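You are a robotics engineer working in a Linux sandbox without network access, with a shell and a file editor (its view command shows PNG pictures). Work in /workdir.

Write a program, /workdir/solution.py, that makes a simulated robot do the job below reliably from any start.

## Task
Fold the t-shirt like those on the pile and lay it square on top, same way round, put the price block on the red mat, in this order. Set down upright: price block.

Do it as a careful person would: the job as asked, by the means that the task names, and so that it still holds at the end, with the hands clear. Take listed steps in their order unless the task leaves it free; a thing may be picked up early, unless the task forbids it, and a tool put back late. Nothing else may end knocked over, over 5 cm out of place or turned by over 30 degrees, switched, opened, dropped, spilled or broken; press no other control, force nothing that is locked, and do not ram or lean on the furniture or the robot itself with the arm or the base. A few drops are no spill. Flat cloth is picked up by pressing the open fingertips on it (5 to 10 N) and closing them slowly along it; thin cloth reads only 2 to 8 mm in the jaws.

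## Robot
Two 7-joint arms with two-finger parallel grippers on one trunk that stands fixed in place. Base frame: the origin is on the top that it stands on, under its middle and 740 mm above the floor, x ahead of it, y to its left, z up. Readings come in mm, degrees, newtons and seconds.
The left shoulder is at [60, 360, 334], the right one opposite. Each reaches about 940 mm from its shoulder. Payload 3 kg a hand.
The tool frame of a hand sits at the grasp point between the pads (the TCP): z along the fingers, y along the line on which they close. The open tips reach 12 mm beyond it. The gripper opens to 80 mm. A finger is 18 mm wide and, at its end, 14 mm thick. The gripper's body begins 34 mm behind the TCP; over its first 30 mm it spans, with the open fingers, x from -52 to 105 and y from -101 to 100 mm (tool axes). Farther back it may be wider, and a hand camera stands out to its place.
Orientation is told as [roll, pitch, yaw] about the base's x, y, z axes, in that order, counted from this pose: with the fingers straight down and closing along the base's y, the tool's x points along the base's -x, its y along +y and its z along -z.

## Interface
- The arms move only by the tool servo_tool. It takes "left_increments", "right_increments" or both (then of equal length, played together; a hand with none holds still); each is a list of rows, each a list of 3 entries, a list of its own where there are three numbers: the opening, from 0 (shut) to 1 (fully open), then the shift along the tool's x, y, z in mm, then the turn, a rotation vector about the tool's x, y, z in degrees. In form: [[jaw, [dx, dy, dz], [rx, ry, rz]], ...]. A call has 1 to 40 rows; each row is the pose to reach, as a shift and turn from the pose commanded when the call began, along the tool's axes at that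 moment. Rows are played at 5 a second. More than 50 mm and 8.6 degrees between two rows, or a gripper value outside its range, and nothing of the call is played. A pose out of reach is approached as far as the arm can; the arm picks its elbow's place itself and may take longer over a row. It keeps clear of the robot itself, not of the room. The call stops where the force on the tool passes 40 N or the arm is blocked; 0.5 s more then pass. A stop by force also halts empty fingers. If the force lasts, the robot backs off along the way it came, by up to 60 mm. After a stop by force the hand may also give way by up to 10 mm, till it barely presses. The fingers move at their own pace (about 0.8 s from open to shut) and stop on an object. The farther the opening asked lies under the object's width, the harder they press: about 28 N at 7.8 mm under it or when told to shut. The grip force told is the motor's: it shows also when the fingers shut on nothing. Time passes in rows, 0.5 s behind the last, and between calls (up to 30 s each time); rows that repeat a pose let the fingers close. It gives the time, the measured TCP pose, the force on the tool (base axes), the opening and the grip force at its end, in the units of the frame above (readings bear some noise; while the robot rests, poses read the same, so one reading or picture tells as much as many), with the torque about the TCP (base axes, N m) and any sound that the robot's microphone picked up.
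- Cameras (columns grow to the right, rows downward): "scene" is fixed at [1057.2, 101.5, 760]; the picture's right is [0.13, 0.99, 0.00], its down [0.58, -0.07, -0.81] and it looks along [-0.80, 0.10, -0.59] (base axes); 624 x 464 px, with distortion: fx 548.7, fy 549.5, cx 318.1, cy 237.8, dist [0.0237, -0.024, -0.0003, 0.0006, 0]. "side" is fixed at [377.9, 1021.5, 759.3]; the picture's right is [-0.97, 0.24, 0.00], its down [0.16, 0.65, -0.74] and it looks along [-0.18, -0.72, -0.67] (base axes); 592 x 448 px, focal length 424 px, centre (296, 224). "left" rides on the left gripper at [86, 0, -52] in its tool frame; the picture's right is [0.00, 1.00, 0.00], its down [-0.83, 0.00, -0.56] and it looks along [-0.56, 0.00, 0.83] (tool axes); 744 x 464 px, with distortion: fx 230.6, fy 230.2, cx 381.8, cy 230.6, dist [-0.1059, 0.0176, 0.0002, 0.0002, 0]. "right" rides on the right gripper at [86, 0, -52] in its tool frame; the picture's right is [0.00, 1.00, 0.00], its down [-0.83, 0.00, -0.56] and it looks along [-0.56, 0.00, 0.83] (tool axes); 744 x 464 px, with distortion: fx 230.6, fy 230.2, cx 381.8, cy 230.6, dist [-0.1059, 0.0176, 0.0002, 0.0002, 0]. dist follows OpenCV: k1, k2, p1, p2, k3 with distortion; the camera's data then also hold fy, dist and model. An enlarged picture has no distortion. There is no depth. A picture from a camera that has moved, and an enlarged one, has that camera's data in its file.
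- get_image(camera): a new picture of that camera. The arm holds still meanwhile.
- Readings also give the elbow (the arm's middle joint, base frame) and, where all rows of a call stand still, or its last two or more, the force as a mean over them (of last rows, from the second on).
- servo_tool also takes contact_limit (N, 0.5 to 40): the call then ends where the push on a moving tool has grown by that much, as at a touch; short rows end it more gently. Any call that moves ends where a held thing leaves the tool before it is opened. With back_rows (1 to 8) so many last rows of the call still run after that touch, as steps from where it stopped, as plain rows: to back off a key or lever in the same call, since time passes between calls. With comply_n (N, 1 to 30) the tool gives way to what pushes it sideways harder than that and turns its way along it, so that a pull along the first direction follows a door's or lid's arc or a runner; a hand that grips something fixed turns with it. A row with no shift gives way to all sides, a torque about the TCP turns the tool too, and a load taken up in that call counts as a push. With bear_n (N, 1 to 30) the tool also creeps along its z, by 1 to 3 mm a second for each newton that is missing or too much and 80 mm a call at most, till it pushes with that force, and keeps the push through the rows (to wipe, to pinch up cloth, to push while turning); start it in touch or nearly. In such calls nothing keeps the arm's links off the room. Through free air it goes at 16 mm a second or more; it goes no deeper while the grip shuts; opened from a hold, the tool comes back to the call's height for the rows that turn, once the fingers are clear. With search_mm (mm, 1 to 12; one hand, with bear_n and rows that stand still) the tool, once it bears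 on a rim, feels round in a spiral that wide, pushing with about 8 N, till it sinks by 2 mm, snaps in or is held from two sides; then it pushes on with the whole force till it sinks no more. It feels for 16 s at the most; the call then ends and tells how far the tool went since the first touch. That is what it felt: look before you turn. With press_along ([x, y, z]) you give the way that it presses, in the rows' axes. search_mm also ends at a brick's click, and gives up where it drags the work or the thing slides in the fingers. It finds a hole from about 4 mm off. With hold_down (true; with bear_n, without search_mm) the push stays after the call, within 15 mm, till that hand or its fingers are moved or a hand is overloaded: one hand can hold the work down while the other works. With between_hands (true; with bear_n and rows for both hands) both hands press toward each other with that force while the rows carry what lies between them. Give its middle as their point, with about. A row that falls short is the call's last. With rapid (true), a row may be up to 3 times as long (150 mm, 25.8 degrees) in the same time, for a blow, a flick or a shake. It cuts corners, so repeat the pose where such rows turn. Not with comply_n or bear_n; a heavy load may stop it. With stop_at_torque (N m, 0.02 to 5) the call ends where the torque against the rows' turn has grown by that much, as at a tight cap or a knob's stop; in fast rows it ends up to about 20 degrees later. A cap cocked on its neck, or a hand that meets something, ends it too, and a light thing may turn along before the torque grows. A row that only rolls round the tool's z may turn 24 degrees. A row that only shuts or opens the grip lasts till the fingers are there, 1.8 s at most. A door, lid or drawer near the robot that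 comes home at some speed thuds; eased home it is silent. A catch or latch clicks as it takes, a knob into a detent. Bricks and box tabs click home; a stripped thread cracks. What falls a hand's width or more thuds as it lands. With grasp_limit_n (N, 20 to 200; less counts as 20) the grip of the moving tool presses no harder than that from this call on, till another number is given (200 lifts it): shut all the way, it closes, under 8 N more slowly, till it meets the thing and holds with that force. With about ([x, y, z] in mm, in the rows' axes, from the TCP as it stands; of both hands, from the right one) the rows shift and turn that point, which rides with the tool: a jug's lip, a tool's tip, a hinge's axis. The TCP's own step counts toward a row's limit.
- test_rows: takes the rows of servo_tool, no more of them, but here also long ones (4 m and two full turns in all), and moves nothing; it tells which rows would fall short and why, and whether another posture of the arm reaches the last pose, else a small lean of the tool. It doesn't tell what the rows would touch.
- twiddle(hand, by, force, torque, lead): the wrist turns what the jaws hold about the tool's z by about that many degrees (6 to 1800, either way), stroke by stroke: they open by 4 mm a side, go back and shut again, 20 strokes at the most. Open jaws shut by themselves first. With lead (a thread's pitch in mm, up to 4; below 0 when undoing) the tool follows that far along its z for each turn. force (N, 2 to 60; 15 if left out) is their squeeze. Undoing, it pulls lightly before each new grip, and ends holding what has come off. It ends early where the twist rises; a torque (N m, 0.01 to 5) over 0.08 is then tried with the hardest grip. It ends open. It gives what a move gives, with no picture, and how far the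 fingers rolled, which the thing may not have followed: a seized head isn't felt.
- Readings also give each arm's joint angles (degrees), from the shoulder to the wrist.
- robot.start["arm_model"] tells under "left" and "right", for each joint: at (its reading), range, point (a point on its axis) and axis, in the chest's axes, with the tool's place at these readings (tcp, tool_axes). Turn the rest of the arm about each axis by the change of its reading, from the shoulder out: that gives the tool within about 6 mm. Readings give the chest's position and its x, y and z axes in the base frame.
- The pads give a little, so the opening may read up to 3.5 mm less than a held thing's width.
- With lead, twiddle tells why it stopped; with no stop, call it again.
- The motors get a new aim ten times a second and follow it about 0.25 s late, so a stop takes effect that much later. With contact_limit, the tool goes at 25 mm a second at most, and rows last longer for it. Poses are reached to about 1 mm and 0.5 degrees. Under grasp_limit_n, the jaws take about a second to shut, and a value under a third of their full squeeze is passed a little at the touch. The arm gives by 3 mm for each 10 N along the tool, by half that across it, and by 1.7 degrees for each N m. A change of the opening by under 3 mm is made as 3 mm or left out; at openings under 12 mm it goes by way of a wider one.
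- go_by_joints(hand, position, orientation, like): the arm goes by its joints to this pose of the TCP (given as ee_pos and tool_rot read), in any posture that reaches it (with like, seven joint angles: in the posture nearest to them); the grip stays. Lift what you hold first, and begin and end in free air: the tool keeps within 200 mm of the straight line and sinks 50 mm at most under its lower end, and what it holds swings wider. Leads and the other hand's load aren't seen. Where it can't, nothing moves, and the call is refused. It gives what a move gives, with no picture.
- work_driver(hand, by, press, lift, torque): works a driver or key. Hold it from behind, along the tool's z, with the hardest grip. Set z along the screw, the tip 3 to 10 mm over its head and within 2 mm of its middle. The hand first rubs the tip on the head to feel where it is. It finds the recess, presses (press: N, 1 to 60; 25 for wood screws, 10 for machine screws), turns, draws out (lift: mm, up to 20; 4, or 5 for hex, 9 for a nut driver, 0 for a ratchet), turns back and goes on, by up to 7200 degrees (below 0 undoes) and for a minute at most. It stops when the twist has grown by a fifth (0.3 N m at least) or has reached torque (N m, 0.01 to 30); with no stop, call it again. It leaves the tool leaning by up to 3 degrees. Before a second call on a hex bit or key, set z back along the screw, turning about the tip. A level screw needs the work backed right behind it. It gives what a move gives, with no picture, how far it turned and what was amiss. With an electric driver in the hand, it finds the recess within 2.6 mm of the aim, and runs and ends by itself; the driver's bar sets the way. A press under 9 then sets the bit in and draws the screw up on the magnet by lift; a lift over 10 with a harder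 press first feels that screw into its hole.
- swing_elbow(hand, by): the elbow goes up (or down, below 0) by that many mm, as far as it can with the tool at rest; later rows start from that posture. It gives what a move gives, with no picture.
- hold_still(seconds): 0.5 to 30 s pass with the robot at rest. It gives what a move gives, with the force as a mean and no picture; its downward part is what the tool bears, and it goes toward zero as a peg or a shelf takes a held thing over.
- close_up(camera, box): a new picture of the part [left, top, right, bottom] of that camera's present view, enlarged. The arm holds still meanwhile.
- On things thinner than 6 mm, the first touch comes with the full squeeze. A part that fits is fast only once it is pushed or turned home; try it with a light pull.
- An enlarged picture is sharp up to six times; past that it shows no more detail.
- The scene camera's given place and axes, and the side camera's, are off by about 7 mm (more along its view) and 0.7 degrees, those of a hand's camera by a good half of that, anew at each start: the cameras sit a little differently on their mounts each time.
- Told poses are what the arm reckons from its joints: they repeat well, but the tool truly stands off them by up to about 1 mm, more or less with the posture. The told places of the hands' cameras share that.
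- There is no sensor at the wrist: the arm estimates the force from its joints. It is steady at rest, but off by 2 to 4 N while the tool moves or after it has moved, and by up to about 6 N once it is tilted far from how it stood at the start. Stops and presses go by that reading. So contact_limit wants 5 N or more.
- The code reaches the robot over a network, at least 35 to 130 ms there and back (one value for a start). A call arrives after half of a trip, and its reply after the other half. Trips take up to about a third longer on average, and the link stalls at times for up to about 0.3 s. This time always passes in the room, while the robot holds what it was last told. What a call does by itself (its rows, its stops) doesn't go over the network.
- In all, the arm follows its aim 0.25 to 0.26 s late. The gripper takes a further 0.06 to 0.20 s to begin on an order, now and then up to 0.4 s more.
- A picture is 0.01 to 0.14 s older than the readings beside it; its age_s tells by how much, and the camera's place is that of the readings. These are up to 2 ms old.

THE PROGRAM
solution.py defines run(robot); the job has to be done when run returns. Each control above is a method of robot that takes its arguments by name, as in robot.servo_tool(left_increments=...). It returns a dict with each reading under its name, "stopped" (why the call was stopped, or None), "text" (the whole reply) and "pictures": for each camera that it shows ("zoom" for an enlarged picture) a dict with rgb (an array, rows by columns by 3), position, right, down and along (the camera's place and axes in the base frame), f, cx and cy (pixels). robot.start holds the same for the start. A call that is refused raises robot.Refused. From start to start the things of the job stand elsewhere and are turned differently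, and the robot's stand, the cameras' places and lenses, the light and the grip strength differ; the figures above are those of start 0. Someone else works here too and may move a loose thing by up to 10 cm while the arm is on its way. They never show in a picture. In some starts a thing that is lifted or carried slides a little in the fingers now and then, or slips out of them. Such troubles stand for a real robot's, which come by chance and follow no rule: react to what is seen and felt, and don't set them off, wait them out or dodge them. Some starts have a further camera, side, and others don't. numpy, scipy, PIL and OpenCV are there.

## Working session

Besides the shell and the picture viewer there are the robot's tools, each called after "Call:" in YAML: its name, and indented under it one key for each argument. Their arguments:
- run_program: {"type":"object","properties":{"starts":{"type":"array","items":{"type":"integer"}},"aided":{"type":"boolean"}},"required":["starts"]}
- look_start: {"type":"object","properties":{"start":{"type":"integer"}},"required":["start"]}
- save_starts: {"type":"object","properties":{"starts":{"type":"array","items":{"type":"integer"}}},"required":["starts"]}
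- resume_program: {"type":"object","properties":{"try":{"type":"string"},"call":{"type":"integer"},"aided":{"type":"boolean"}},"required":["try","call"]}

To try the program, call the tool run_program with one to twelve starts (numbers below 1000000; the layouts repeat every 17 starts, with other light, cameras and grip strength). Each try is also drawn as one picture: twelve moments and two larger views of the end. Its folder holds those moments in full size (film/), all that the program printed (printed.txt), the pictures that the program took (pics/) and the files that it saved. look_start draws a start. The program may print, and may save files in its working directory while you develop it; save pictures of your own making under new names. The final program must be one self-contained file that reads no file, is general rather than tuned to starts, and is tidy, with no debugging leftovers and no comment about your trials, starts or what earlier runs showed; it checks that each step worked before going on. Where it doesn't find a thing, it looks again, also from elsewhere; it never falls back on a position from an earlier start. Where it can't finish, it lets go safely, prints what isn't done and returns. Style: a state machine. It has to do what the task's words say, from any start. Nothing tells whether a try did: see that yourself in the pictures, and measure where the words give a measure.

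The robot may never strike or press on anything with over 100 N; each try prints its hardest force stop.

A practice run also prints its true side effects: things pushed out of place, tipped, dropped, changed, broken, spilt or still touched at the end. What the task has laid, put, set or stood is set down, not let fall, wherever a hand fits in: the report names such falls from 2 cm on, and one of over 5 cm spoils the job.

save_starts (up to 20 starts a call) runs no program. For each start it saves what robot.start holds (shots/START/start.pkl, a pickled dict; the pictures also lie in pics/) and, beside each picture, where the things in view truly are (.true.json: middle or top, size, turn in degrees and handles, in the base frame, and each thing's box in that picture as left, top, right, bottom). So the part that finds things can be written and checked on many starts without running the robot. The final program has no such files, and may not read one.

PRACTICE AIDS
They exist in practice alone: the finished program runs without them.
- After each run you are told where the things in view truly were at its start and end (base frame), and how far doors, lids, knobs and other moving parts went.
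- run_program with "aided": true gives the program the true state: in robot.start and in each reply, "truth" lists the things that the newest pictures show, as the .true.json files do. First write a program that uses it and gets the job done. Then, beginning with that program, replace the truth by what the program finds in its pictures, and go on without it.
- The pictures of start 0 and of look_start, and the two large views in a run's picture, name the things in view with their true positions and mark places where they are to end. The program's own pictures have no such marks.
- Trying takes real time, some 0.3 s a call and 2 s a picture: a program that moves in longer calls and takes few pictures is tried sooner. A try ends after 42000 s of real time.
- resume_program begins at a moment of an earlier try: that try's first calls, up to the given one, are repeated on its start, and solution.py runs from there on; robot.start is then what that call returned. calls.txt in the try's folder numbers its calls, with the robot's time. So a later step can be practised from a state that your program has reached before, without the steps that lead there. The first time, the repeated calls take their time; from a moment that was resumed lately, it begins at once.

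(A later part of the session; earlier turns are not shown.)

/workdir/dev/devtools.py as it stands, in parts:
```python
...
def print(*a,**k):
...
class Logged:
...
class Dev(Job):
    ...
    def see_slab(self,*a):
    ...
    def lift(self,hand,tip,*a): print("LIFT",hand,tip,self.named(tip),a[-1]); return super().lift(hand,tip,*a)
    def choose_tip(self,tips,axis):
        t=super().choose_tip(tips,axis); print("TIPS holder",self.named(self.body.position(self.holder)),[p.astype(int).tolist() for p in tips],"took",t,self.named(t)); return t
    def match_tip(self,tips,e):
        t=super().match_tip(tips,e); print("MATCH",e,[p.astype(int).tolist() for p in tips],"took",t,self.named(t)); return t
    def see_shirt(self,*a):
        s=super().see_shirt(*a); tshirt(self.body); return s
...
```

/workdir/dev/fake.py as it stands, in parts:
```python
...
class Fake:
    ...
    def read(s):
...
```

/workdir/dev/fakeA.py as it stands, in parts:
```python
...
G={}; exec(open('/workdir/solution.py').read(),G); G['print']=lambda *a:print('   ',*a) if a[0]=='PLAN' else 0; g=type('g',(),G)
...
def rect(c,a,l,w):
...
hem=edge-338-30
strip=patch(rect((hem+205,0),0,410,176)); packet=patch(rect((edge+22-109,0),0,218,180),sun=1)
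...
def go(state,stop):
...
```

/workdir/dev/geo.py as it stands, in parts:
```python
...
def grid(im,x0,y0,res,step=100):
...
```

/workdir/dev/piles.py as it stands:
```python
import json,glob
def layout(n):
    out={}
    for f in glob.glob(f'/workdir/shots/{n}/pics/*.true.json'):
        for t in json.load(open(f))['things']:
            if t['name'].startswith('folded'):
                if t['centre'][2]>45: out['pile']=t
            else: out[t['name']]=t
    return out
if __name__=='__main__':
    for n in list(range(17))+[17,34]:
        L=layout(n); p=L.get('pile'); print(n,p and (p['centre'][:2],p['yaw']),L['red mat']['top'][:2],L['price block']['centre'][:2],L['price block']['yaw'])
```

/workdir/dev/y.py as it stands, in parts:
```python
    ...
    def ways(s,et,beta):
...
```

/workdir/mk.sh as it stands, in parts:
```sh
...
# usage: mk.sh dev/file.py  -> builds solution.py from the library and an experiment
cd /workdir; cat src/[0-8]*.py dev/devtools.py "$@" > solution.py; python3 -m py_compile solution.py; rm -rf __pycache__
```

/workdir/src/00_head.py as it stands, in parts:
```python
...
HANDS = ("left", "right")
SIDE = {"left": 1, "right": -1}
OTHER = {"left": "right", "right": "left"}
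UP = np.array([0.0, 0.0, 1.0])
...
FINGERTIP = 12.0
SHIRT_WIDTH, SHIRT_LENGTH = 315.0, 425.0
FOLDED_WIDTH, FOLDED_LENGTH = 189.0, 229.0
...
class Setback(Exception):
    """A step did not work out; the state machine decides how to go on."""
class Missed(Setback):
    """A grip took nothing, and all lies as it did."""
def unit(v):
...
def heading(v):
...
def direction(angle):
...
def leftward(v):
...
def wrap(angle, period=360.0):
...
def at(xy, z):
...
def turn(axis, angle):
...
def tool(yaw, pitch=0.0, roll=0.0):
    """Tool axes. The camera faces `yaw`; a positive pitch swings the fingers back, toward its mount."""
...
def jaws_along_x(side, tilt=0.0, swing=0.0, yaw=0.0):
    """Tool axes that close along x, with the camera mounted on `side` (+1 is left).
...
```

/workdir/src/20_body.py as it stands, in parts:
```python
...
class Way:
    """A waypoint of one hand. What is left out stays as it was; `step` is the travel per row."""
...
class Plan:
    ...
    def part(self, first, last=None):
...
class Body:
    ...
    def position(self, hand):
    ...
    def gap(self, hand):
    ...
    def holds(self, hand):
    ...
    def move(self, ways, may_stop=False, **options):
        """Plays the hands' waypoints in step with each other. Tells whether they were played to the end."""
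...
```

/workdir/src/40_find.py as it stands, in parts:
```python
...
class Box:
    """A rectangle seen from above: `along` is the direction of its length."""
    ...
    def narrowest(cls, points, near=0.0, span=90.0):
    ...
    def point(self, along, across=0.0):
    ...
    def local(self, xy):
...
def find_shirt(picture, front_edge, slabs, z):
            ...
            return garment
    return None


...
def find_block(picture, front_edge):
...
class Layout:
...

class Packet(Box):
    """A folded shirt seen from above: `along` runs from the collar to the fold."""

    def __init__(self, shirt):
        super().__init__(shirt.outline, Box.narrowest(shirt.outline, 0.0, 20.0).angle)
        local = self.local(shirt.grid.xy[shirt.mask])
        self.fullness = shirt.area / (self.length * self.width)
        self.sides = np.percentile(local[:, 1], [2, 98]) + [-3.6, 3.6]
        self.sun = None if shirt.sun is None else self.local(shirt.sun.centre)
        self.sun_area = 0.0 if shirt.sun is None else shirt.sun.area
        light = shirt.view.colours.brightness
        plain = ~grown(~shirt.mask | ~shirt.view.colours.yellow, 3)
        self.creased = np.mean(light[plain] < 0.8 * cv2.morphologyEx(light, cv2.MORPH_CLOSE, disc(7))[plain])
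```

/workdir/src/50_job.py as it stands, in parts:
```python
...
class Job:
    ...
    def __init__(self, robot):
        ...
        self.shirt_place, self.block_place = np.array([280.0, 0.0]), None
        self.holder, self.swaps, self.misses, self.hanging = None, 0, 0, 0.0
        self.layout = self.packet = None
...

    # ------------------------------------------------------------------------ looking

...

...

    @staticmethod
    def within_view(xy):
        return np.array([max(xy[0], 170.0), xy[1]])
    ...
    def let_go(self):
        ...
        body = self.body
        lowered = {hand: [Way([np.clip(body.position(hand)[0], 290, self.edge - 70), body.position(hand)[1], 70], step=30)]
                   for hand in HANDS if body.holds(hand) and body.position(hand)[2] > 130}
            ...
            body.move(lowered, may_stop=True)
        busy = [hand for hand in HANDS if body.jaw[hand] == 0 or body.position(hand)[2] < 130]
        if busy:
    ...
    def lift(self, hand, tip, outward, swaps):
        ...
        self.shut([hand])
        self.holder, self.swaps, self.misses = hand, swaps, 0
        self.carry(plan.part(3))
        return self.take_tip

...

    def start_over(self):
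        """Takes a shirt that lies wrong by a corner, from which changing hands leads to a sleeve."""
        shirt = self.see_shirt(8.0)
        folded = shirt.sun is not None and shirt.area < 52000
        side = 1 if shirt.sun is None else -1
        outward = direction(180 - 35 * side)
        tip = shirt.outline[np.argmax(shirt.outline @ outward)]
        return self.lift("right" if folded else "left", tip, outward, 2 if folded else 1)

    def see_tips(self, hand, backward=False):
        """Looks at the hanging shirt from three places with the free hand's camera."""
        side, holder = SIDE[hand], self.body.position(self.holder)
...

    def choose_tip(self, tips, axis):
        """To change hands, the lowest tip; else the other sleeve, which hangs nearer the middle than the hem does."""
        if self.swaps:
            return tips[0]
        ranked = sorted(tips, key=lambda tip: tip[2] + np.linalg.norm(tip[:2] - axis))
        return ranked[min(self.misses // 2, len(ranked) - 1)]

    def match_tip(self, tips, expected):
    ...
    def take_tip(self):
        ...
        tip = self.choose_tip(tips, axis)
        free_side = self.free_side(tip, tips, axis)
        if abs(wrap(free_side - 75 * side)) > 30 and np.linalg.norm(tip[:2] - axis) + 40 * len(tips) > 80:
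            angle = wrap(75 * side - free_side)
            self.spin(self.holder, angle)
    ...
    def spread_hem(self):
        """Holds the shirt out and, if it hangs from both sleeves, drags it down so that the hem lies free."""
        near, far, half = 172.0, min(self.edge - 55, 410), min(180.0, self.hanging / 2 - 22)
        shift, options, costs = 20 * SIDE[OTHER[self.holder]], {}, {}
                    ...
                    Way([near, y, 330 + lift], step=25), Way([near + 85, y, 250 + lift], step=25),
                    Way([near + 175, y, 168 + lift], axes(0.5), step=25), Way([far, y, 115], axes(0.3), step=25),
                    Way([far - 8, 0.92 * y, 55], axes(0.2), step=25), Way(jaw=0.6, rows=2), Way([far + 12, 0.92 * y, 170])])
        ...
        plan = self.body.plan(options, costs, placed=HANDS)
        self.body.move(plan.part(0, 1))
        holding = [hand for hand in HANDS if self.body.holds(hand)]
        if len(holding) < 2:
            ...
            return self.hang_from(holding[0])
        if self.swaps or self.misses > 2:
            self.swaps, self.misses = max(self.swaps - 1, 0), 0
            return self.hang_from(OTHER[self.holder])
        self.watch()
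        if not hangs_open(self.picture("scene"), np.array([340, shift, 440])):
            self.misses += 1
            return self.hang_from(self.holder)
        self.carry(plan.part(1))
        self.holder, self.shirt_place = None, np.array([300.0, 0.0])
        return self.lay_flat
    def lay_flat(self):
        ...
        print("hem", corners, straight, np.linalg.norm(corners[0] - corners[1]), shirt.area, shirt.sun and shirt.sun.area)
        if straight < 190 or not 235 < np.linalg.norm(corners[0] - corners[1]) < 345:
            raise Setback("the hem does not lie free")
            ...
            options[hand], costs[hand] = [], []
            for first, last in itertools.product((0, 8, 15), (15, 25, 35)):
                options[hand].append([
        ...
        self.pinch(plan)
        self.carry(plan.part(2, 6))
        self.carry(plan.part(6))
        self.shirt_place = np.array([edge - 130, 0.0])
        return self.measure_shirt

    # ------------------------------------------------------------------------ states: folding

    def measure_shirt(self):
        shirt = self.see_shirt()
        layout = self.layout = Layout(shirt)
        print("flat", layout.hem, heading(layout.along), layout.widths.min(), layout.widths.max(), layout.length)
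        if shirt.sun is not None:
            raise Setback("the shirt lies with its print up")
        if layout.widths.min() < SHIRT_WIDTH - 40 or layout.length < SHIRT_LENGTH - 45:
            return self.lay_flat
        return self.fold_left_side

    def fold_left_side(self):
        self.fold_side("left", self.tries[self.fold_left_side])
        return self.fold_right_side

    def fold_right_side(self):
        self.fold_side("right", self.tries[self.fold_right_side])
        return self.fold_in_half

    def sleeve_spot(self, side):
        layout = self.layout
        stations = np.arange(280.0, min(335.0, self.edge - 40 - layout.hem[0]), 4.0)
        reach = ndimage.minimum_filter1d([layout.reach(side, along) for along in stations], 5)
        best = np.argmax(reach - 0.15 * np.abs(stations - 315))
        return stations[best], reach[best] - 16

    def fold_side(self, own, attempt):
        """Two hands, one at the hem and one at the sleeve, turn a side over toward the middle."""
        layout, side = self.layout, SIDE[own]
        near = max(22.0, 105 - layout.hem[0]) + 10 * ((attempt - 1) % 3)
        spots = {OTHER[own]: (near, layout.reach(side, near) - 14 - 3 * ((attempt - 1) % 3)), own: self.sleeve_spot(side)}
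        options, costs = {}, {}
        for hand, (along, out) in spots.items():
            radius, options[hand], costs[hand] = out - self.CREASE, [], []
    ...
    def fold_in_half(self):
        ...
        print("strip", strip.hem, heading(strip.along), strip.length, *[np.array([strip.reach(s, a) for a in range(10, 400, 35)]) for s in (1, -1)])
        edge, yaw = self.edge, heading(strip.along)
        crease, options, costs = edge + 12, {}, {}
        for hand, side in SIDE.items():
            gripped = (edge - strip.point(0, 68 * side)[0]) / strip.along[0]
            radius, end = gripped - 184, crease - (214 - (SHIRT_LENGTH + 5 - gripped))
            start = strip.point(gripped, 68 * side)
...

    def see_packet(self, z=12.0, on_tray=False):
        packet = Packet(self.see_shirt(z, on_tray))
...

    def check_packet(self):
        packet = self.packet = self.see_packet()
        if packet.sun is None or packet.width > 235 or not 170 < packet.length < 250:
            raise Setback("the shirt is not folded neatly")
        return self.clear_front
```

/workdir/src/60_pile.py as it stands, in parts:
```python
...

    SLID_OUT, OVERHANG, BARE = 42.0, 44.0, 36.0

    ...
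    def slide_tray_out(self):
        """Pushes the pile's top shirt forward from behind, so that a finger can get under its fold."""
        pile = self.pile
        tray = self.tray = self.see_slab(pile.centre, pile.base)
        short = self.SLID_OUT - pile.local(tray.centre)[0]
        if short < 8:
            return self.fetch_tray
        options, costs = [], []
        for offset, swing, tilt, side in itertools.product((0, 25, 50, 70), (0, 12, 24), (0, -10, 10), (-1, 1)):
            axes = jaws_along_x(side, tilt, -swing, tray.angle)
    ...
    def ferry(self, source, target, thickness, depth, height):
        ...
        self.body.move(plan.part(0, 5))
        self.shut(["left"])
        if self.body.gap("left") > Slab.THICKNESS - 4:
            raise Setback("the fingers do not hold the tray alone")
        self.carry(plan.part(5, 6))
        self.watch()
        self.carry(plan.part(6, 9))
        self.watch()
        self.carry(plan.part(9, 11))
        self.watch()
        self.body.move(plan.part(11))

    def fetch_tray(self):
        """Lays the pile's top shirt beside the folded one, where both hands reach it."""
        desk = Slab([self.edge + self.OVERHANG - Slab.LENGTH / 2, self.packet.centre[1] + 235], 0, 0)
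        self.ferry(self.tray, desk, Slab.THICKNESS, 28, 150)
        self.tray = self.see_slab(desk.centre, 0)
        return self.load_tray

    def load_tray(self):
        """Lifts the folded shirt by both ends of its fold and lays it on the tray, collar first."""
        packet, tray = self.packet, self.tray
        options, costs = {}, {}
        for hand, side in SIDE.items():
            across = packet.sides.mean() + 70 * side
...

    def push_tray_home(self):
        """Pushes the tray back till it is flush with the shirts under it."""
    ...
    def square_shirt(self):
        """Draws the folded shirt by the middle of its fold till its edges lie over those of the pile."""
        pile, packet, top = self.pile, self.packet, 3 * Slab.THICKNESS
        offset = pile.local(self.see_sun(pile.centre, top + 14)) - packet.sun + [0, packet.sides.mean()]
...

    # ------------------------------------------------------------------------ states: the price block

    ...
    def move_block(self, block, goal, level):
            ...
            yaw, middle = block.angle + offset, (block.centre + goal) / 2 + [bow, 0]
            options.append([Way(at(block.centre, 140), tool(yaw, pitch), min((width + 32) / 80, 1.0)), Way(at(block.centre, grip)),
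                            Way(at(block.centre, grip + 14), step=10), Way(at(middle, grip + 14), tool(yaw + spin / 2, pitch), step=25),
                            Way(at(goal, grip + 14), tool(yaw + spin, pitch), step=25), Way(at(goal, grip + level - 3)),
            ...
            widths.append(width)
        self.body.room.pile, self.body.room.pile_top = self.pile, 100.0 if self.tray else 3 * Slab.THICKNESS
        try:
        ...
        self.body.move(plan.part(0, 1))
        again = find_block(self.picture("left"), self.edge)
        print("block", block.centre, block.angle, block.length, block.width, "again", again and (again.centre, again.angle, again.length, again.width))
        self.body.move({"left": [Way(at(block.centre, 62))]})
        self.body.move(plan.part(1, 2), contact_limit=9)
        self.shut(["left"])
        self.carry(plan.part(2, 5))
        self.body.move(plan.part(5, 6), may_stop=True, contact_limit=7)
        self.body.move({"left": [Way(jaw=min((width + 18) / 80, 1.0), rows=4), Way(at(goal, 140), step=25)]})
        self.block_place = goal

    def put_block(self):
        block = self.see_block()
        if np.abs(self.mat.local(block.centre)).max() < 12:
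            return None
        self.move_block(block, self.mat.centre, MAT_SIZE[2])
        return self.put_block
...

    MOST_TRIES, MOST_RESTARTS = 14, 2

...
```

View /tmp/s.png

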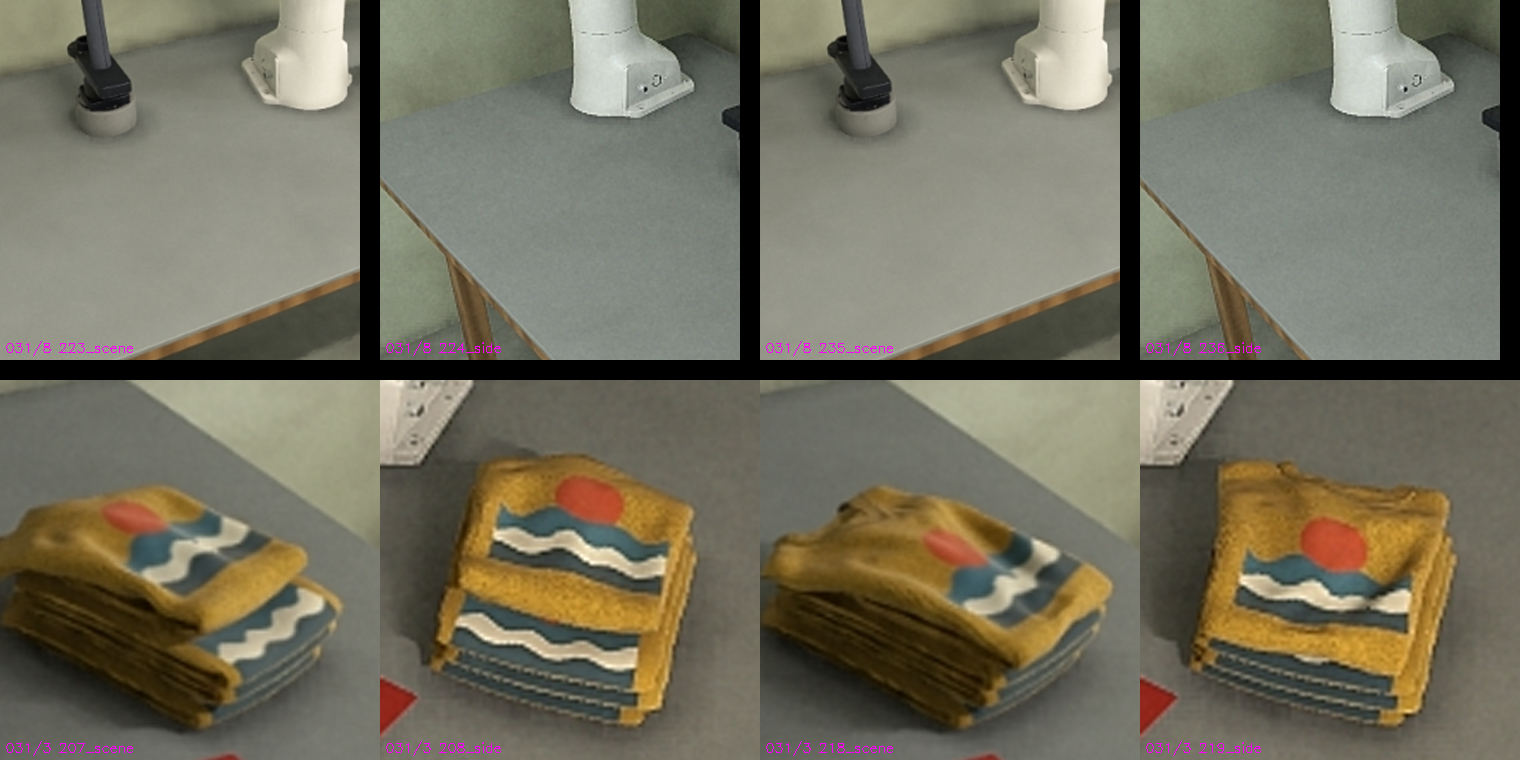

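```bash
cd /workdir && cp -r src dev/src_031 && python3 - <<'EOF'
import re
def sub(path, old, new, count=1):
    s=open(path).read()
    assert s.count(old)>=1, (path, old[:60])
    open(path,'w').write(s.replace(old,new,count))
def between(path, a, b, new):
    s=open(path).read(); i=s.index(a); j=s.index(b,i) if b else len(s)
    open(path,'w').write(s[:i]+new+s[j:])
J='src/50_job.py'; P='src/60_pile.py'; F='src/40_find.py'
between(J,'        self.holder, self.swaps, self.misses, self.hanging','    # ------------------------------------------------------------------------ looking','''        self.holder, self.swaps, self.hanging, self.layings = None, 0, 0.0, 0
        self.layout = self.packet = None
        self.tries, self.repeats = collections.Counter(), 0
        self.undone = ["fold the t-shirt", "lay it square on the pile", "put the price block on the red mat"]

''')
between(J,'        lowered = {hand:','        busy = [hand','''        holding = [hand for hand in HANDS if body.holds(hand)]
        high = {hand: [Way([np.clip(body.position(hand)[0], 290, self.edge - 70), body.position(hand)[1], 170], step=30)]
                for hand in holding if body.position(hand)[2] > 190}
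        if high:
            body.move(high, may_stop=True)
        if holding:
            body.move({hand: [Way(at(body.position(hand), min(body.position(hand)[2], 18 if body.gap(hand) > 20 else 45)))]
                       for hand in holding}, may_stop=True, contact_limit=9)
''')
sub(J,"self.holder, self.swaps, self.misses = hand, swaps, 0\n        self.carry(plan.part(3))\n        return self.take_tip","self.holder, self.swaps, self.layout = hand, swaps, None\n        self.carry(plan.part(3))\n        return self.take_tip if self.tray is None else self.return_tray")
between(J,'    def start_over(self):','    def see_tips','''    def start_over(self):
        """Takes up a shirt that lies wrong by a shoulder or sleeve, with the right and the left hand in turn."""
        shirt = self.see_shirt(8.0)
        hand, folded, printed = HANDS[self.tries[self.start_over] % 2], self.layout is not None, shirt.sun is not None
        wrong_way_up = printed and not folded and shirt.area > 0.75 * SHIRT_WIDTH * SHIRT_LENGTH
        outward = direction(SIDE[hand] * (-65 if wrong_way_up else 145 if folded and printed else 65))
        outline = shirt.outline[shirt.outline[:, 0] < self.edge - 12]
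        swaps = 2 if folded else int(hand == "left" and not wrong_way_up)
        return self.lift(hand, outline[np.argmax(outline @ outward)], outward, swaps)

''')
between(J,'    def choose_tip','    @staticmethod\n    def free_side','''    def choose_tip(self, tips, axis):
        """Of the lowest tips, the sleeve: it hangs nearer the middle than the hem's corner, which curls out round it."""
        low = [tip for tip in tips if tip[2] < tips[0][2] + 30]
        outward = unit(np.mean(low, 0)[:2] - axis)
        return min(low, key=lambda tip: (tip[:2] - axis) @ (outward - SIDE[self.holder] * leftward(outward)))

''')
between(J,"            angle = wrap(75 * side - free_side)","            free_side = self.free_side(tip, tips, axis)\n        self.hanging",'''            self.spin(self.holder, wrap(75 * side - free_side))
            tips = self.see_tips(hand, backward=True)
            tip = self.choose_tip(tips, axis)
''')
sub(J,"near, far, half = 172.0, min(self.edge - 55, 410), min(180.0, self.hanging / 2 - 22)","near, far, half = 195.0, self.edge - 55, min(215.0, self.hanging / 2 - 30)")
sub(J,"Way([near + 175, y, 168 + lift], axes(0.5), step=25)","Way([near + 170, y, 168 + lift], axes(0.5), step=25)")
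between(J,"        if self.swaps or self.misses > 2:","        self.carry(plan.part(1))",'''        self.watch()
        if self.swaps or not hangs_open(self.picture("scene"), np.array([340, shift, 440])):
            self.swaps = max(self.swaps - 1, 0)
            return self.hang_from(OTHER[self.holder])
''')
sub(J,"self.holder, self.shirt_place = None, np.array([300.0, 0.0])","self.holder, self.shirt_place, self.layings = None, np.array([300.0, 0.0]), 0")
sub(J,"if straight < 190 or not 235 < np.linalg.norm(corners[0] - corners[1]) < 345:","if straight < 200 or not 245 < np.linalg.norm(corners[0] - corners[1]) < 345:")
sub(J,"itertools.product((0, 8, 15), (15, 25, 35))","itertools.product((0, 8, 15, 22), (15, 25, 35))")
sub(J,"self.shirt_place = np.array([edge - 130, 0.0])","self.shirt_place, self.layings = np.array([edge - 130, 0.0]), self.layings + 1")
between(J,"        layout = self.layout = Layout(shirt)","    def sleeve_spot",'''        layout = Layout(shirt)
        print("flat", layout.hem, heading(layout.along), layout.widths.min(), layout.widths.max(), layout.length)
        if shirt.sun is not None:
            raise Setback("the shirt lies with its print up")
        if layout.widths.min() < SHIRT_WIDTH - 40 or layout.length < SHIRT_LENGTH - 45:
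            if self.layings > 1:
                raise Setback("the shirt does not lie flat")
            return self.lay_flat
        self.layout = layout
        return self.fold_left_side

    def fold_left_side(self):
        self.fold_side("left")
        return self.fold_right_side

    def fold_right_side(self):
        self.fold_side("right")
        return self.fold_in_half

''')
sub(J,"def fold_side(self, own, attempt):","def fold_side(self, own):")
between(J,"        near = max(22.0","        options, costs = {}, {}\n        for hand, (along",'''        near = max(22.0, 105 - layout.hem[0]) + 10 * (self.repeats % 3)
        spots = {OTHER[own]: (near, layout.reach(side, near) - 14 - 3 * (self.repeats % 3)), own: self.sleeve_spot(side)}
''')
sub(J,"return stations[best], reach[best] - 16","return stations[best], reach[best] - 16 - 5 * self.repeats")
sub(J,"        edge, yaw = self.edge, heading(strip.along)\n","""        if max(strip.reach(side, along) for side in (1, -1) for along in range(0, 400, 10)) > FOLDED_WIDTH / 2 + 12:
            raise Setback("a side of the shirt is not turned in")
        edge, yaw = self.edge, heading(strip.along)
""")
sub(J,"radius, end = gripped - 184, crease - (214 - (SHIRT_LENGTH + 5 - gripped))","radius, end = gripped - 200, crease - (198 - (SHIRT_LENGTH + 5 - gripped))")
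between(J,"    def see_packet",None,'''    def check_packet(self):
        packet = self.packet = Packet(self.see_shirt(12.0))
        print("packet", packet.centre, packet.angle, packet.length, packet.width, packet.sides, "full", 100 * packet.fullness, "sun", packet.sun, packet.sun_area, "F", packet.sun_to_fold)
        if packet.sun is None or not packet.neat:
            raise Setback("the shirt is not folded neatly")
        self.undone = self.undone[-2:]
        return self.clear_front if self.tray is None else self.load_tray
''')
between(F,"class Packet(Box):",None,'''class Packet(Box):
    """A folded shirt seen from above: `along` runs from the collar to the fold."""

    def __init__(self, shirt):
        super().__init__(shirt.outline, Box.narrowest(shirt.outline, 0.0, 20.0).angle)
        self.fullness = shirt.area / (self.length * self.width)
        self.sides = np.percentile(self.local(shirt.grid.xy[shirt.mask])[:, 1], [2, 98])
        self.sun, self.sun_area, self.sun_to_fold, self.neat = None, 0.0, 0.0, False
        if shirt.sun is not None:
            self.sun, self.sun_area = self.local(shirt.sun.centre), shirt.sun.area
            self.sun_to_fold = self.length / 2 - self.sun[0]
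            self.neat = (150 < self.width < 200 and 190 < self.length < 246 and 80 < self.sun_to_fold < 120
                         and abs(self.sun[1] - self.sides.mean()) < 20 and self.fullness > 0.74)


''')

sub(P,"SLID_OUT, OVERHANG, BARE = 42.0, 44.0, 36.0","SLID_OUT, OVERHANG, BARE = 42.0, 44.0, 42.0")
between(P,"        pile = self.pile\n        tray = self.tray","        options, costs = [], []\n        for offset, swing",'''        pile = self.pile
        tray = self.see_slab(pile.centre, pile.base)
        short = self.SLID_OUT - pile.local(tray.centre)[0]
        if short < 8:
            return self.fetch_tray(tray)
''')
between(P,"        self.shut([\"left\"])\n        if self.body.gap(\"left\") > Slab","    def load_tray",'''        try:
            self.shut(["left"])
            if abs(self.body.gap("left") - thickness + 8) > 4:
                raise Missed("the fingers do not hold the tray alone")
        except Missed:
            self.body.move({"left": [Way(jaw=1.0, rows=4)] + plan.ways["left"][3::-1]})
            raise
        self.carry(plan.part(5, 6))
        self.carry(plan.part(6, 9))
        self.carry(plan.part(9, 11))
        self.body.move(plan.part(11))

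    def fetch_tray(self, tray):
        """Lays the pile's top shirt beside the folded one, where both hands reach it."""
        self.tray = Slab([self.edge + self.OVERHANG - Slab.LENGTH / 2, self.packet.centre[1] + 235], 0, 0)
        try:
            self.ferry(tray, self.tray, Slab.THICKNESS, 28, 150)
        except Missed:
            self.tray = None
            raise
        return self.check_packet

''')
sub(P,"        packet, tray = self.packet, self.tray\n        options, costs = {}, {}","        packet = self.packet\n        tray = self.tray = self.see_slab(self.tray.centre, 0)\n        options, costs = {}, {}")
between(P,"        self.carry(plan.part(2, 6))\n        self.watch()\n        self.carry(plan.part(6, 11))","    def push_tray_home",'''        self.carry(plan.part(2, 6))
        self.carry(plan.part(6, 11))
        self.carry(plan.part(11))
        print("on tray", self.shirt_offset(tray))
        self.watch()
        return self.return_tray

    def shirt_offset(self, slab):
        """How far the folded shirt that lies on a pressed one is from being flush with its fold and its sides."""
        packet = self.packet
        sun = slab.local(self.see_sun(slab.centre, slab.base + Slab.THICKNESS + 20))
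        return sun + [packet.sun_to_fold - Slab.LENGTH / 2, packet.sides.mean() - packet.sun[1]]

    def return_tray(self):
        """Takes the tray back to the pile, with the folded shirt on it."""
        target = Slab(self.pile.point(self.SLID_OUT - 10), self.pile.angle, self.pile.base)
        self.ferry(self.tray, target, Slab.THICKNESS, max(28 - 4 * self.repeats, 18), 160)
        self.tray = None
        return self.push_tray_home

''')
sub(P,"        self.watch()\n        return self.square_shirt","        return self.square_shirt if self.holder is None else self.take_tip")
between(P,"        pile, packet, top = self.pile, self.packet, 3 * Slab.THICKNESS","    # ------------------------------------------------------------------------ states: the price block",'''        pile, top = self.pile, 3 * Slab.THICKNESS
        offset = self.shirt_offset(pile)
        print("offset", offset)
        self.watch()
        if offset[0] > -5 and abs(offset[1]) < 10 or offset[0] > 10 or self.repeats > 2:
            if -20 < offset[0] < 32 and abs(offset[1]) < 20:
                self.undone.remove("lay it square on the pile")
            return self.put_block
        fold, goal = pile.point(Slab.LENGTH / 2 + offset[0] - 8, offset[1]), pile.point(Slab.LENGTH / 2 - 3)
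        options, costs = [], []
        for side, swing, tilt in itertools.product((1, -1), (0, -10, 10, -20, 20, -30), (0, 8)):
            axes = jaws_along_x(side, tilt, swing, pile.angle)

            def way(xy, z, **more):
                return Way(at(xy, top + z) - FINGERTIP * axes[:, 2], axes, **more)
            hover = way(fold, 8).position - 12 * axes[:, 2]
            options.append([Way(hover + 55 * UP, axes), Way(hover), way(goal, 10 + 0.1 * abs(swing), step=6), Way(jaw=0.3, rows=3),
                            way(goal, 80, step=20)])
            costs.append(0.4 * abs(swing) + tilt)
        plan = self.body.plan({"left": options}, {"left": costs})
        self.pinch(plan, 0.33, 7)
        self.carry(plan.part(2))
        return self.square_shirt

''')
sub(P,"options.append([Way(at(block.centre, 140), tool(yaw, pitch), min((width + 32) / 80, 1.0)), Way(at(block.centre, grip)),\n","options.append([Way(at(block.centre, 140), tool(yaw, max(pitch, 0)), 1.0), Way(at(block.centre, 105), tool(yaw, pitch)),\n                            Way(at(block.centre, 58), jaw=min((width + 32) / 80, 1.0)), Way(at(block.centre, grip)),\n")
sub(P,"self.pile, 100.0 if self.tray else 3 * Slab.THICKNESS","self.pile, 3 * Slab.THICKNESS + (38 if level else 0)")
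between(P,"        self.body.move(plan.part(0, 1))\n        again","    def put_block",'''        again = find_block(self.picture("left"), self.edge)
        print("block", block.centre, block.angle, block.length, block.width, "again", again and (again.centre, again.angle))
        if self.repeats < 2 and (again is None or np.linalg.norm(again.centre - block.centre) > 11):
            raise Missed("the price block is no longer where it was seen")
        self.body.move(plan.part(1, 3))
        self.body.move(plan.part(3, 4), contact_limit=8)
        self.shut(["left"])
        if abs(self.body.gap("left") - width) > 6:
            raise Missed("the price block sits askew in the fingers")
        self.block_place = goal
        self.carry(plan.part(4, 7))
        self.body.move(plan.part(7, 8), may_stop=True, contact_limit=7)
        self.body.move({"left": [Way(jaw=min((width + 18) / 80, 1.0), rows=4), Way(at(goal, 140), step=25)]})

''')
sub(P,"< 12:\n            return None","< 10:\n            self.undone.remove(\"put the price block on the red mat\")\n            return None")
between(P,"    MOST_TRIES, MOST_RESTARTS",None,'''    MOST_REPEATS, MOST_RESTARTS, MOST_TRIES = 5, 6, 30

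    def after(self, state, setback):
        """The state that follows a setback, once the hands are empty and clear."""
        print("SETBACK", state.__name__, setback)
        self.watch()
        self.let_go()
        cloth = (self.lift_sleeve, self.start_over, self.take_tip, self.spread_hem, self.lay_flat, self.measure_shirt,
                 self.fold_left_side, self.fold_right_side, self.fold_in_half, self.check_packet)
        if state == self.load_tray:
            return self.check_packet
        if self.repeats < self.MOST_REPEATS and (isinstance(setback, Missed) or state not in cloth + (self.return_tray,)):
            return state
        if state in cloth and self.tries[self.start_over] < self.MOST_RESTARTS:
            return self.start_over
        return None

    def run(self):
        state = self.survey
        while state is not None and self.tries[state] < self.MOST_TRIES:
            print("STATE", state.__name__, "call", self.body.robot.n)
            self.tries[state] += 1
            try:
                following = state()
            except Setback as setback:
                following = self.after(state, setback)
            state, self.repeats = following, self.repeats + 1 if following == state else 0
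        print("UNDONE", self.undone)

    def watch(self):
        pass
''')
s=open('dev/devtools.py').read()
i=s.index('    def match_tip'); j=s.index('    def see_shirt')
open('dev/devtools.py','w').write(s[:i]+s[j:])
EOF
cat dev/fakeA.py; cat dev/fakeB.py; grep -m3 -A6 'PLAN lift' runs/031_start8/dev.txt | head -8 | cut -c1-160
```

```text
"""fakeA.py N EDGE: runs the cloth states with made-up sightings, to check the kinematics"""
from fake import *
from piles import layout
G={}; exec(open('/workdir/solution.py').read(),G); G['print']=lambda *a:print('   ',*a) if a[0]=='PLAN' else 0; g=type('g',(),G)
n=int(sys.argv[1]); edge=float(sys.argv[2]); L=layout(n or 17); os.chdir('/tmp')
f=Fake(G,n); f.room.front_edge=edge; job=g.Job(f); job.edge=job.body.room.front_edge=edge
def rect(c,a,l,w):
    v=g.direction(a); u=g.leftward(v); return np.array([np.array(c)+i*l/2*v+j*w/2*u for i,j in ((1,1),(1,-1),(-1,-1),(-1,1))])
def patch(*polys,sun=None):
    grid=g.Grid((0,600),(-650,400)); m=np.zeros(grid.xy.shape[:2],np.uint8)
    for p in polys: g.cv2.fillPoly(m,[((p-grid.origin)/2)[:,::-1].astype(np.int32)],1)
    p=g.Patch(grid,m>0); p.sun=sun; return p
job.pile=g.Slab(L['pile']['centre'][:2],L['pile']['yaw']-90,42)
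t=L['yellow t-shirt']; c=np.array(t['centre'][:2]); s3=np.array(t['own_corners'][3][:2]); o=g.unit(s3-c)
G['find_lobes']=lambda *a:[(s3+32*o,o)]
def tips(p,h):
    s=g.SIDE[g.OTHER[job.holder]]; return [h+[-30,-30*s,-430],h+[40,-60*s,-420]] if len(p)==3 and not job.__dict__.pop('spun',0) else [h+[20,45*s,-430],h+[-40,20*s,-420]]
G['find_hanging_tips']=tips
sp=job.spin
def spin(*a): job.spun=1; sp(*a)
job.spin=spin
ok=iter([False,True,True,True,True]); G['hangs_open']=lambda *a:next(ok)
hem=edge-338-30
strip=patch(rect((hem+205,0),0,410,176)); packet=patch(rect((edge+22-109,0),0,218,180),sun=1)
shapes={'lift_sleeve':patch(rect(c,0,200,220)),'lay_flat':patch(rect((280,-20),-8,200,295)),'measure_shirt':patch(rect((hem+200,0),0,400,298),rect((hem+310,0),0,120,405)),'fold_in_half':strip}
def go(state,stop):
    while state!=stop:
        G['find_shirt']=lambda *a,k=state.__name__:shapes[k]
        job.tries[state]+=1; state=state()
go(job.lift_sleeve,job.check_packet)
for shapes['start_over'] in (strip,packet):
    print('restart'); go(job.start_over,job.lay_flat)
"""fakeB.py N: the pile states with made-up sightings, to check the kinematics"""
from fake import *
from piles import layout
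G={}; exec(open('/workdir/solution.py').read(),G); G['print']=lambda *a:print('   ',*[x for x in a if isinstance(x,(str,int,dict))]) if a[0]=='PLAN' else 0; g=type('g',(),G)
n=int(sys.argv[1]); L=layout(n or 17); os.chdir('/tmp'); edge=L['red mat']['top'][0]+85
f=Fake(G,n); f.room.front_edge=edge; job=g.Job(f); job.edge=job.body.room.front_edge=edge
def rect(c,a,l,w):
    v=g.direction(a); u=g.leftward(v); return g.Box(np.array([np.array(c)+i*l/2*v+j*w/2*u for i,j in ((1,1),(1,-1),(-1,-1),(-1,1))]),a)
job.pile=pile=g.Slab(L['pile']['centre'][:2],L['pile']['yaw']-90,42); W=dict(slab=pile,block=rect(L['price block']['centre'][:2],L['price block']['yaw'],56,28))
py=float(sys.argv[2]) if len(sys.argv)>2 else 10
G['find_slab']=lambda p,e,base,near=None: W['slab'] if base else g.Slab(near-[3,0],0,0)
G['find_block']=lambda *a:W['block']; G['find_mat']=lambda *a:rect(L['red mat']['top'][:2],90,100,70)
job.see_packet=lambda *a:rect((edge+29-109,py),4,218,190)
mb=job.move_block
def move_block(b,goal,l): print('    block ->',goal.round()); mb(b,goal,l); W['block']=rect(goal,90,56,28)
job.move_block=move_block
state=job.clear_front; k=0
print('LAYOUT',n)
try:
  while state:
    name=state.__name__; state=state()
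    if name=='slide_tray_out': W['slab']=g.Slab(pile.point(42),pile.angle,42)
except g.Setback as e: print('    SETBACK',state.__name__,e)
PLAN lift 35 {'r': 0}
  #25 go_by t=43 (+3.1, real 2) L [461, 359, 360] [0, 0, 0] F[0, 0, 0] gap 79.8/0.0 
  #26 go_by t=46 (+2.8, real 3) R [169, 15, 100] [0, 0, 144] F[0, 1, 1] gap 80.0/0.1 
  #27 servo t=47 (+1.4, real 16) R [169, 16, 16] [0, 0, 144] F[-1, 0, 6] gap 40.0/0.1 
  #28 servo t=50 (+2.7, real 73) R [169, 16, 16] [0, 0, 144] F[1, 1, 7] gap 5.2/33.5 
  #29 servo t=54 (+4.0, real 115) R [351, -140, 689] [0, 0, 144] F[-1, 2, 0] gap 5.2/32.8 
STATE take_tip call 29
```

```bash
cd /workdir && cat > dev/ed.py <<'EOF'
def sub(path, old, new, count=1):
    s=open(path).read()
    assert s.count(old)>=1, (path, old[:60])
    open(path,'w').write(s.replace(old,new,count))
def between(path, a, b, new):
    s=open(path).read(); i=s.index(a); j=s.index(b,i) if b else len(s)
    open(path,'w').write(s[:i]+new+s[j:])
J='/workdir/src/50_job.py'; P='/workdir/src/60_pile.py'; F='/workdir/src/40_find.py'; B='/workdir/src/20_body.py'; A='/workdir/src/10_arm.py'; H='/workdir/src/00_head.py'; S='/workdir/src/45_slab.py'; C='/workdir/src/30_picture.py'
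EOF
python3 - <<'EOF'
import sys; sys.path.insert(0,'/workdir/dev')
from ed import *
sub(P,"return self.fetch_tray(tray)","return self.fetch_tray")
between(P,"    def fetch_tray","    def load_tray",'''    def fetch_tray(self):
        """Lays the pile's top shirt beside the folded one, where both hands reach it."""
        tray = self.see_slab(self.pile.centre, self.pile.base)
        if self.pile.local(tray.centre)[0] < self.SLID_OUT - 12:
            return self.slide_tray_out
        desk = Slab([self.edge + self.OVERHANG - Slab.LENGTH / 2, self.packet.centre[1] + 235], 0, 0)
        self.ferry(tray, desk, Slab.THICKNESS, 28, 150)
        self.tray = desk
        return self.check_packet

''')
between(P,"        if state == self.load_tray:","        if state in cloth and",'''        if state == self.load_tray:
            return self.check_packet if self.tries[state] % 3 else self.start_over
        risky = cloth + (self.fetch_tray, self.return_tray)
        if self.repeats < self.MOST_REPEATS and (isinstance(setback, Missed) or state not in risky):
            return state
''')
between(F,"        self.sun, self.sun_area, self.sun_to_fold, self.neat",None,'''        self.sun = None if shirt.sun is None else self.local(shirt.sun.centre)
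        self.sun_to_fold = None if shirt.sun is None else self.length / 2 - self.sun[0]

    def is_neat(self, slack):
        """Whether it is square, of the right size and has its print in the middle, give or take `slack`."""
        if self.sun is None or self.fullness < 0.75 - slack / 300:
            return False
        misses = (abs(self.width - 172) - 22, abs(self.length - 218) - 26, abs(self.sun_to_fold - 100) - 18,
                  abs(self.sun[1] - self.sides.mean()) - 18)
        return max(misses) < slack


''')
sub(J,'packet.sun, packet.sun_area, "F"','packet.sun, "F"')
sub(J,"if packet.sun is None or not packet.neat:","if not packet.is_neat(2 * self.tries[self.start_over] + 6 * (self.tray is not None)):")
sub('/workdir/dev/fakeA.py',"iter([False,True,True,True,True])","iter([False,True,True,True,True,True,True])")
sub('/workdir/dev/fakeA.py',"    print('restart'); go(","    print('restart'); job.layout=1; G['find_hanging_tips']=lambda p,h:[t-[0,0,85] for t in tips(p,h)]; go(")
between('/workdir/dev/fakeB.py',"job.see_packet=","mb=job",'''pk=rect((edge+27-109,py),4,218,172); pk.sun=np.array([10,2]); pk.sun_to_fold=99; pk.sides=np.array([-80,80]); job.packet=pk; job.mat=G['find_mat']()
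def check_packet(): return job.load_tray
job.check_packet=check_packet
offs=iter([[-42,0],[-44,3],[8,0]]); job.shirt_offset=lambda s:np.array(next(offs))
''')
sub('/workdir/dev/fakeB.py',"and","and") if 0 else 0
sub('/workdir/dev/fakeB.py',"if a[0]=='PLAN' else 0","if a[0]=='PLAN' and (a[2]<18 or a[1]=='square_shirt') else 0")
EOF
cat > dev/e13.py <<'EOF'
def run(robot):
    job=Dev(Logged(robot)); job.MOST_RESTARTS=2; job.MOST_TRIES=9; job.MOST_REPEATS=3
    try: job.run()
    except Exception:
        import traceback; print(traceback.format_exc())
    print("END"); job.watch()
EOF
./mk.sh dev/e13.py && cd dev && (python3 fakeA.py 0 432 | cut -c1-170 > /tmp/a.txt 2>&1 &  for n in 0 2 4 7 6 12; do python3 fakeB.py $n 2>&1 | cut -c1-170 | tail -8; done; wait; cat /tmp/a.txt)
```

```text
LAYOUT 0
    block -> [382. 743.]
    SETBACK clear_front the price block sits askew in the fingers
LAYOUT 2
    SETBACK fetch_tray the fingers do not hold the tray alone
LAYOUT 4
    SETBACK fetch_tray the fingers do not hold the tray alone
LAYOUT 7
    SETBACK fetch_tray the fingers do not hold the tray alone
LAYOUT 6
    block -> [382. 666.]
    SETBACK clear_front the price block sits askew in the fingers
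LAYOUT 12
    SETBACK fetch_tray the fingers do not hold the tray alone
    PLAN lift 25 {'r': 0}
    PLAN see_tips 24 {'l': 0}
    PLAN spin 35 {'r': 0}
    PLAN see_tips 24 {'l': 0}
    PLAN take_tip 35 {'l': 0}
    PLAN spread_hem 32 {'l': 8, 'r': 0}
    PLAN hang_from 35 {'l': 0}
    PLAN see_tips 24 {'r': 0}
    PLAN spin 35 {'l': 0}
    PLAN see_tips 24 {'r': 0}
    PLAN take_tip 35 {'r': 0}
    PLAN spread_hem 32 {'l': 0, 'r': 5}
    PLAN lay_flat 0 {'l': 0, 'r': 6} l.joint4=1@[218, 113, 64] r.joint4=3@[184, -135, 65]
     !! clearance {'left': 1, 'between': 131}
     !! clearance {'right': 4, 'between': 86}
     !! clearance {'left': 5, 'right': 10, 'between': 104}
     !! clearance {'left': 10, 'right': 18, 'between': 104}
     !! clearance {'left': 10, 'right': 18, 'between': 104}
     !! clearance {'left': 6, 'right': 12, 'between': 109}
     !! clearance {'left': 5, 'right': 9, 'between': 112}
     !! clearance {'left': 7, 'right': 6, 'between': 73}
    PLAN fold_side 19 {'r': 16, 'l': 4} between=19@[474, -38, 121]
    PLAN fold_side 19 {'l': 16, 'r': 12} between=19@[199, -16, 121]
    PLAN fold_in_half 29 {'l': 7, 'r': 8}
restart
    PLAN lift 35 {'r': 5}
    PLAN see_tips 24 {'l': 0}
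    PLAN spin 35 {'r': 0}
    PLAN see_tips 24 {'l': 0}
    PLAN take_tip 35 {'l': 0}
    PLAN spread_hem 20 {'l': 6, 'r': 2}
     !! miss left 4.515928779912023
    PLAN hang_from 35 {'l': 0}
    PLAN see_tips 24 {'r': 0}
    PLAN spin 35 {'l': 0}
    PLAN see_tips 24 {'r': 0}
    PLAN take_tip 35 {'r': 0}
    PLAN spread_hem 20 {'l': 0, 'r': 3}
     !! miss right 4.514607642894515
    PLAN hang_from 35 {'r': 0}
    PLAN see_tips 24 {'l': 0}
    PLAN spin 35 {'r': 0}
    PLAN see_tips 24 {'l': 0}
    PLAN take_tip 35 {'l': 0}
    PLAN spread_hem 20 {'l': 6, 'r': 0}
     !! miss left 4.469058910705536
restart
    PLAN lift 35 {'l': 6}
    PLAN see_tips 24 {'r': 0}
    PLAN spin 8 {'l': 0} l.joint7=7@[350, 139, 689]
     !! clearance {'left': 8, 'between': 368}
    PLAN see_tips 24 {'r': 0}
    PLAN take_tip 35 {'r': 0}
    PLAN spread_hem 20 {'l': 3, 'r': 3}
     !! miss right 4.564612169532106
    PLAN hang_from 35 {'r': 0}
    PLAN see_tips 24 {'l': 0}
    PLAN spin 35 {'r': 0}
    PLAN see_tips 24 {'l': 0}
    PLAN take_tip 35 {'l': 0}
    PLAN spread_hem 20 {'l': 6, 'r': 0}
     !! miss left 4.468906174248119
    PLAN hang_from 35 {'l': 0}
    PLAN see_tips 24 {'r': 0}
    PLAN spin 35 {'l': 0}
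    PLAN see_tips 24 {'r': 0}
    PLAN take_tip 35 {'r': 0}
    PLAN spread_hem 20 {'l': 0, 'r': 3}
     !! miss right 4.5147695444978915
```

```bash
cd /workdir/dev && python3 - <<'EOF'
from ed import *
sub('/workdir/dev/fakeB.py',"mb=job.move_block","""gap=job.body.gap
def fakegap(h):
    fr=sys._getframe(1)
    return fr.f_locals['thickness']-8 if fr.f_code.co_name=='ferry' else fr.f_locals['width'] if fr.f_code.co_name=='move_block' else gap(h)
job.body.gap=fakegap
mb=job.move_block""")
EOF
run(){ for n in "$@"; do python3 fakeB.py $n 2>&1 | grep -v '!! clear' | cut -c1-150 | tail -8; done; }; run 0 2 4 7 6 12 1 3 > /tmp/a.txt & run 5 8 10 11 13 14 15 16 > /tmp/b.txt; wait; cat /tmp/a.txt /tmp/b.txt
```

```text
LAYOUT 0
    block -> [382. 743.]
    PLAN square_shirt 30 {'l': 22}
    block -> [347. 515.]
LAYOUT 2
    PLAN square_shirt 35 {'l': 22}
    block -> [347. 565.]
LAYOUT 4
    PLAN square_shirt 21 {'l': 22}
    block -> [347. 515.]
LAYOUT 7
    PLAN square_shirt 28 {'l': 22}
    block -> [397. 515.]
    PLAN move_block 12 {'l': 76} l.joint7=11@[326, 577, 139]
LAYOUT 6
    block -> [382. 666.]
    PLAN square_shirt 35 {'l': 22}
    block -> [347. 565.]
LAYOUT 12
    PLAN square_shirt 35 {'l': 22}
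    block -> [397. 515.]
LAYOUT 1
    PLAN square_shirt 35 {'l': 10}
    block -> [347. 565.]
    PLAN move_block 9 {'l': 31}
LAYOUT 3
    block -> [382. 465.]
    PLAN square_shirt 35 {'l': 14}
    block -> [347. 565.]
LAYOUT 5
    PLAN square_shirt 35 {'l': 10}
    block -> [397. 565.]
LAYOUT 8
    block -> [432. 640.]
    PLAN square_shirt 35 {'l': 10}
    block -> [397. 465.]
LAYOUT 10
    block -> [432. 792.]
    PLAN square_shirt 35 {'l': 22}
    block -> [397. 565.]
LAYOUT 11
    PLAN square_shirt 35 {'l': 22}
    block -> [347. 565.]
LAYOUT 13
    PLAN square_shirt 35 {'l': 22}
    block -> [397. 515.]
LAYOUT 14
    PLAN square_shirt 35 {'l': 22}
    block -> [347. 565.]
LAYOUT 15
    PLAN square_shirt 31 {'l': 22}
    block -> [347. 565.]
LAYOUT 16
    PLAN square_shirt 31 {'l': 22}
    block -> [397. 465.]
```

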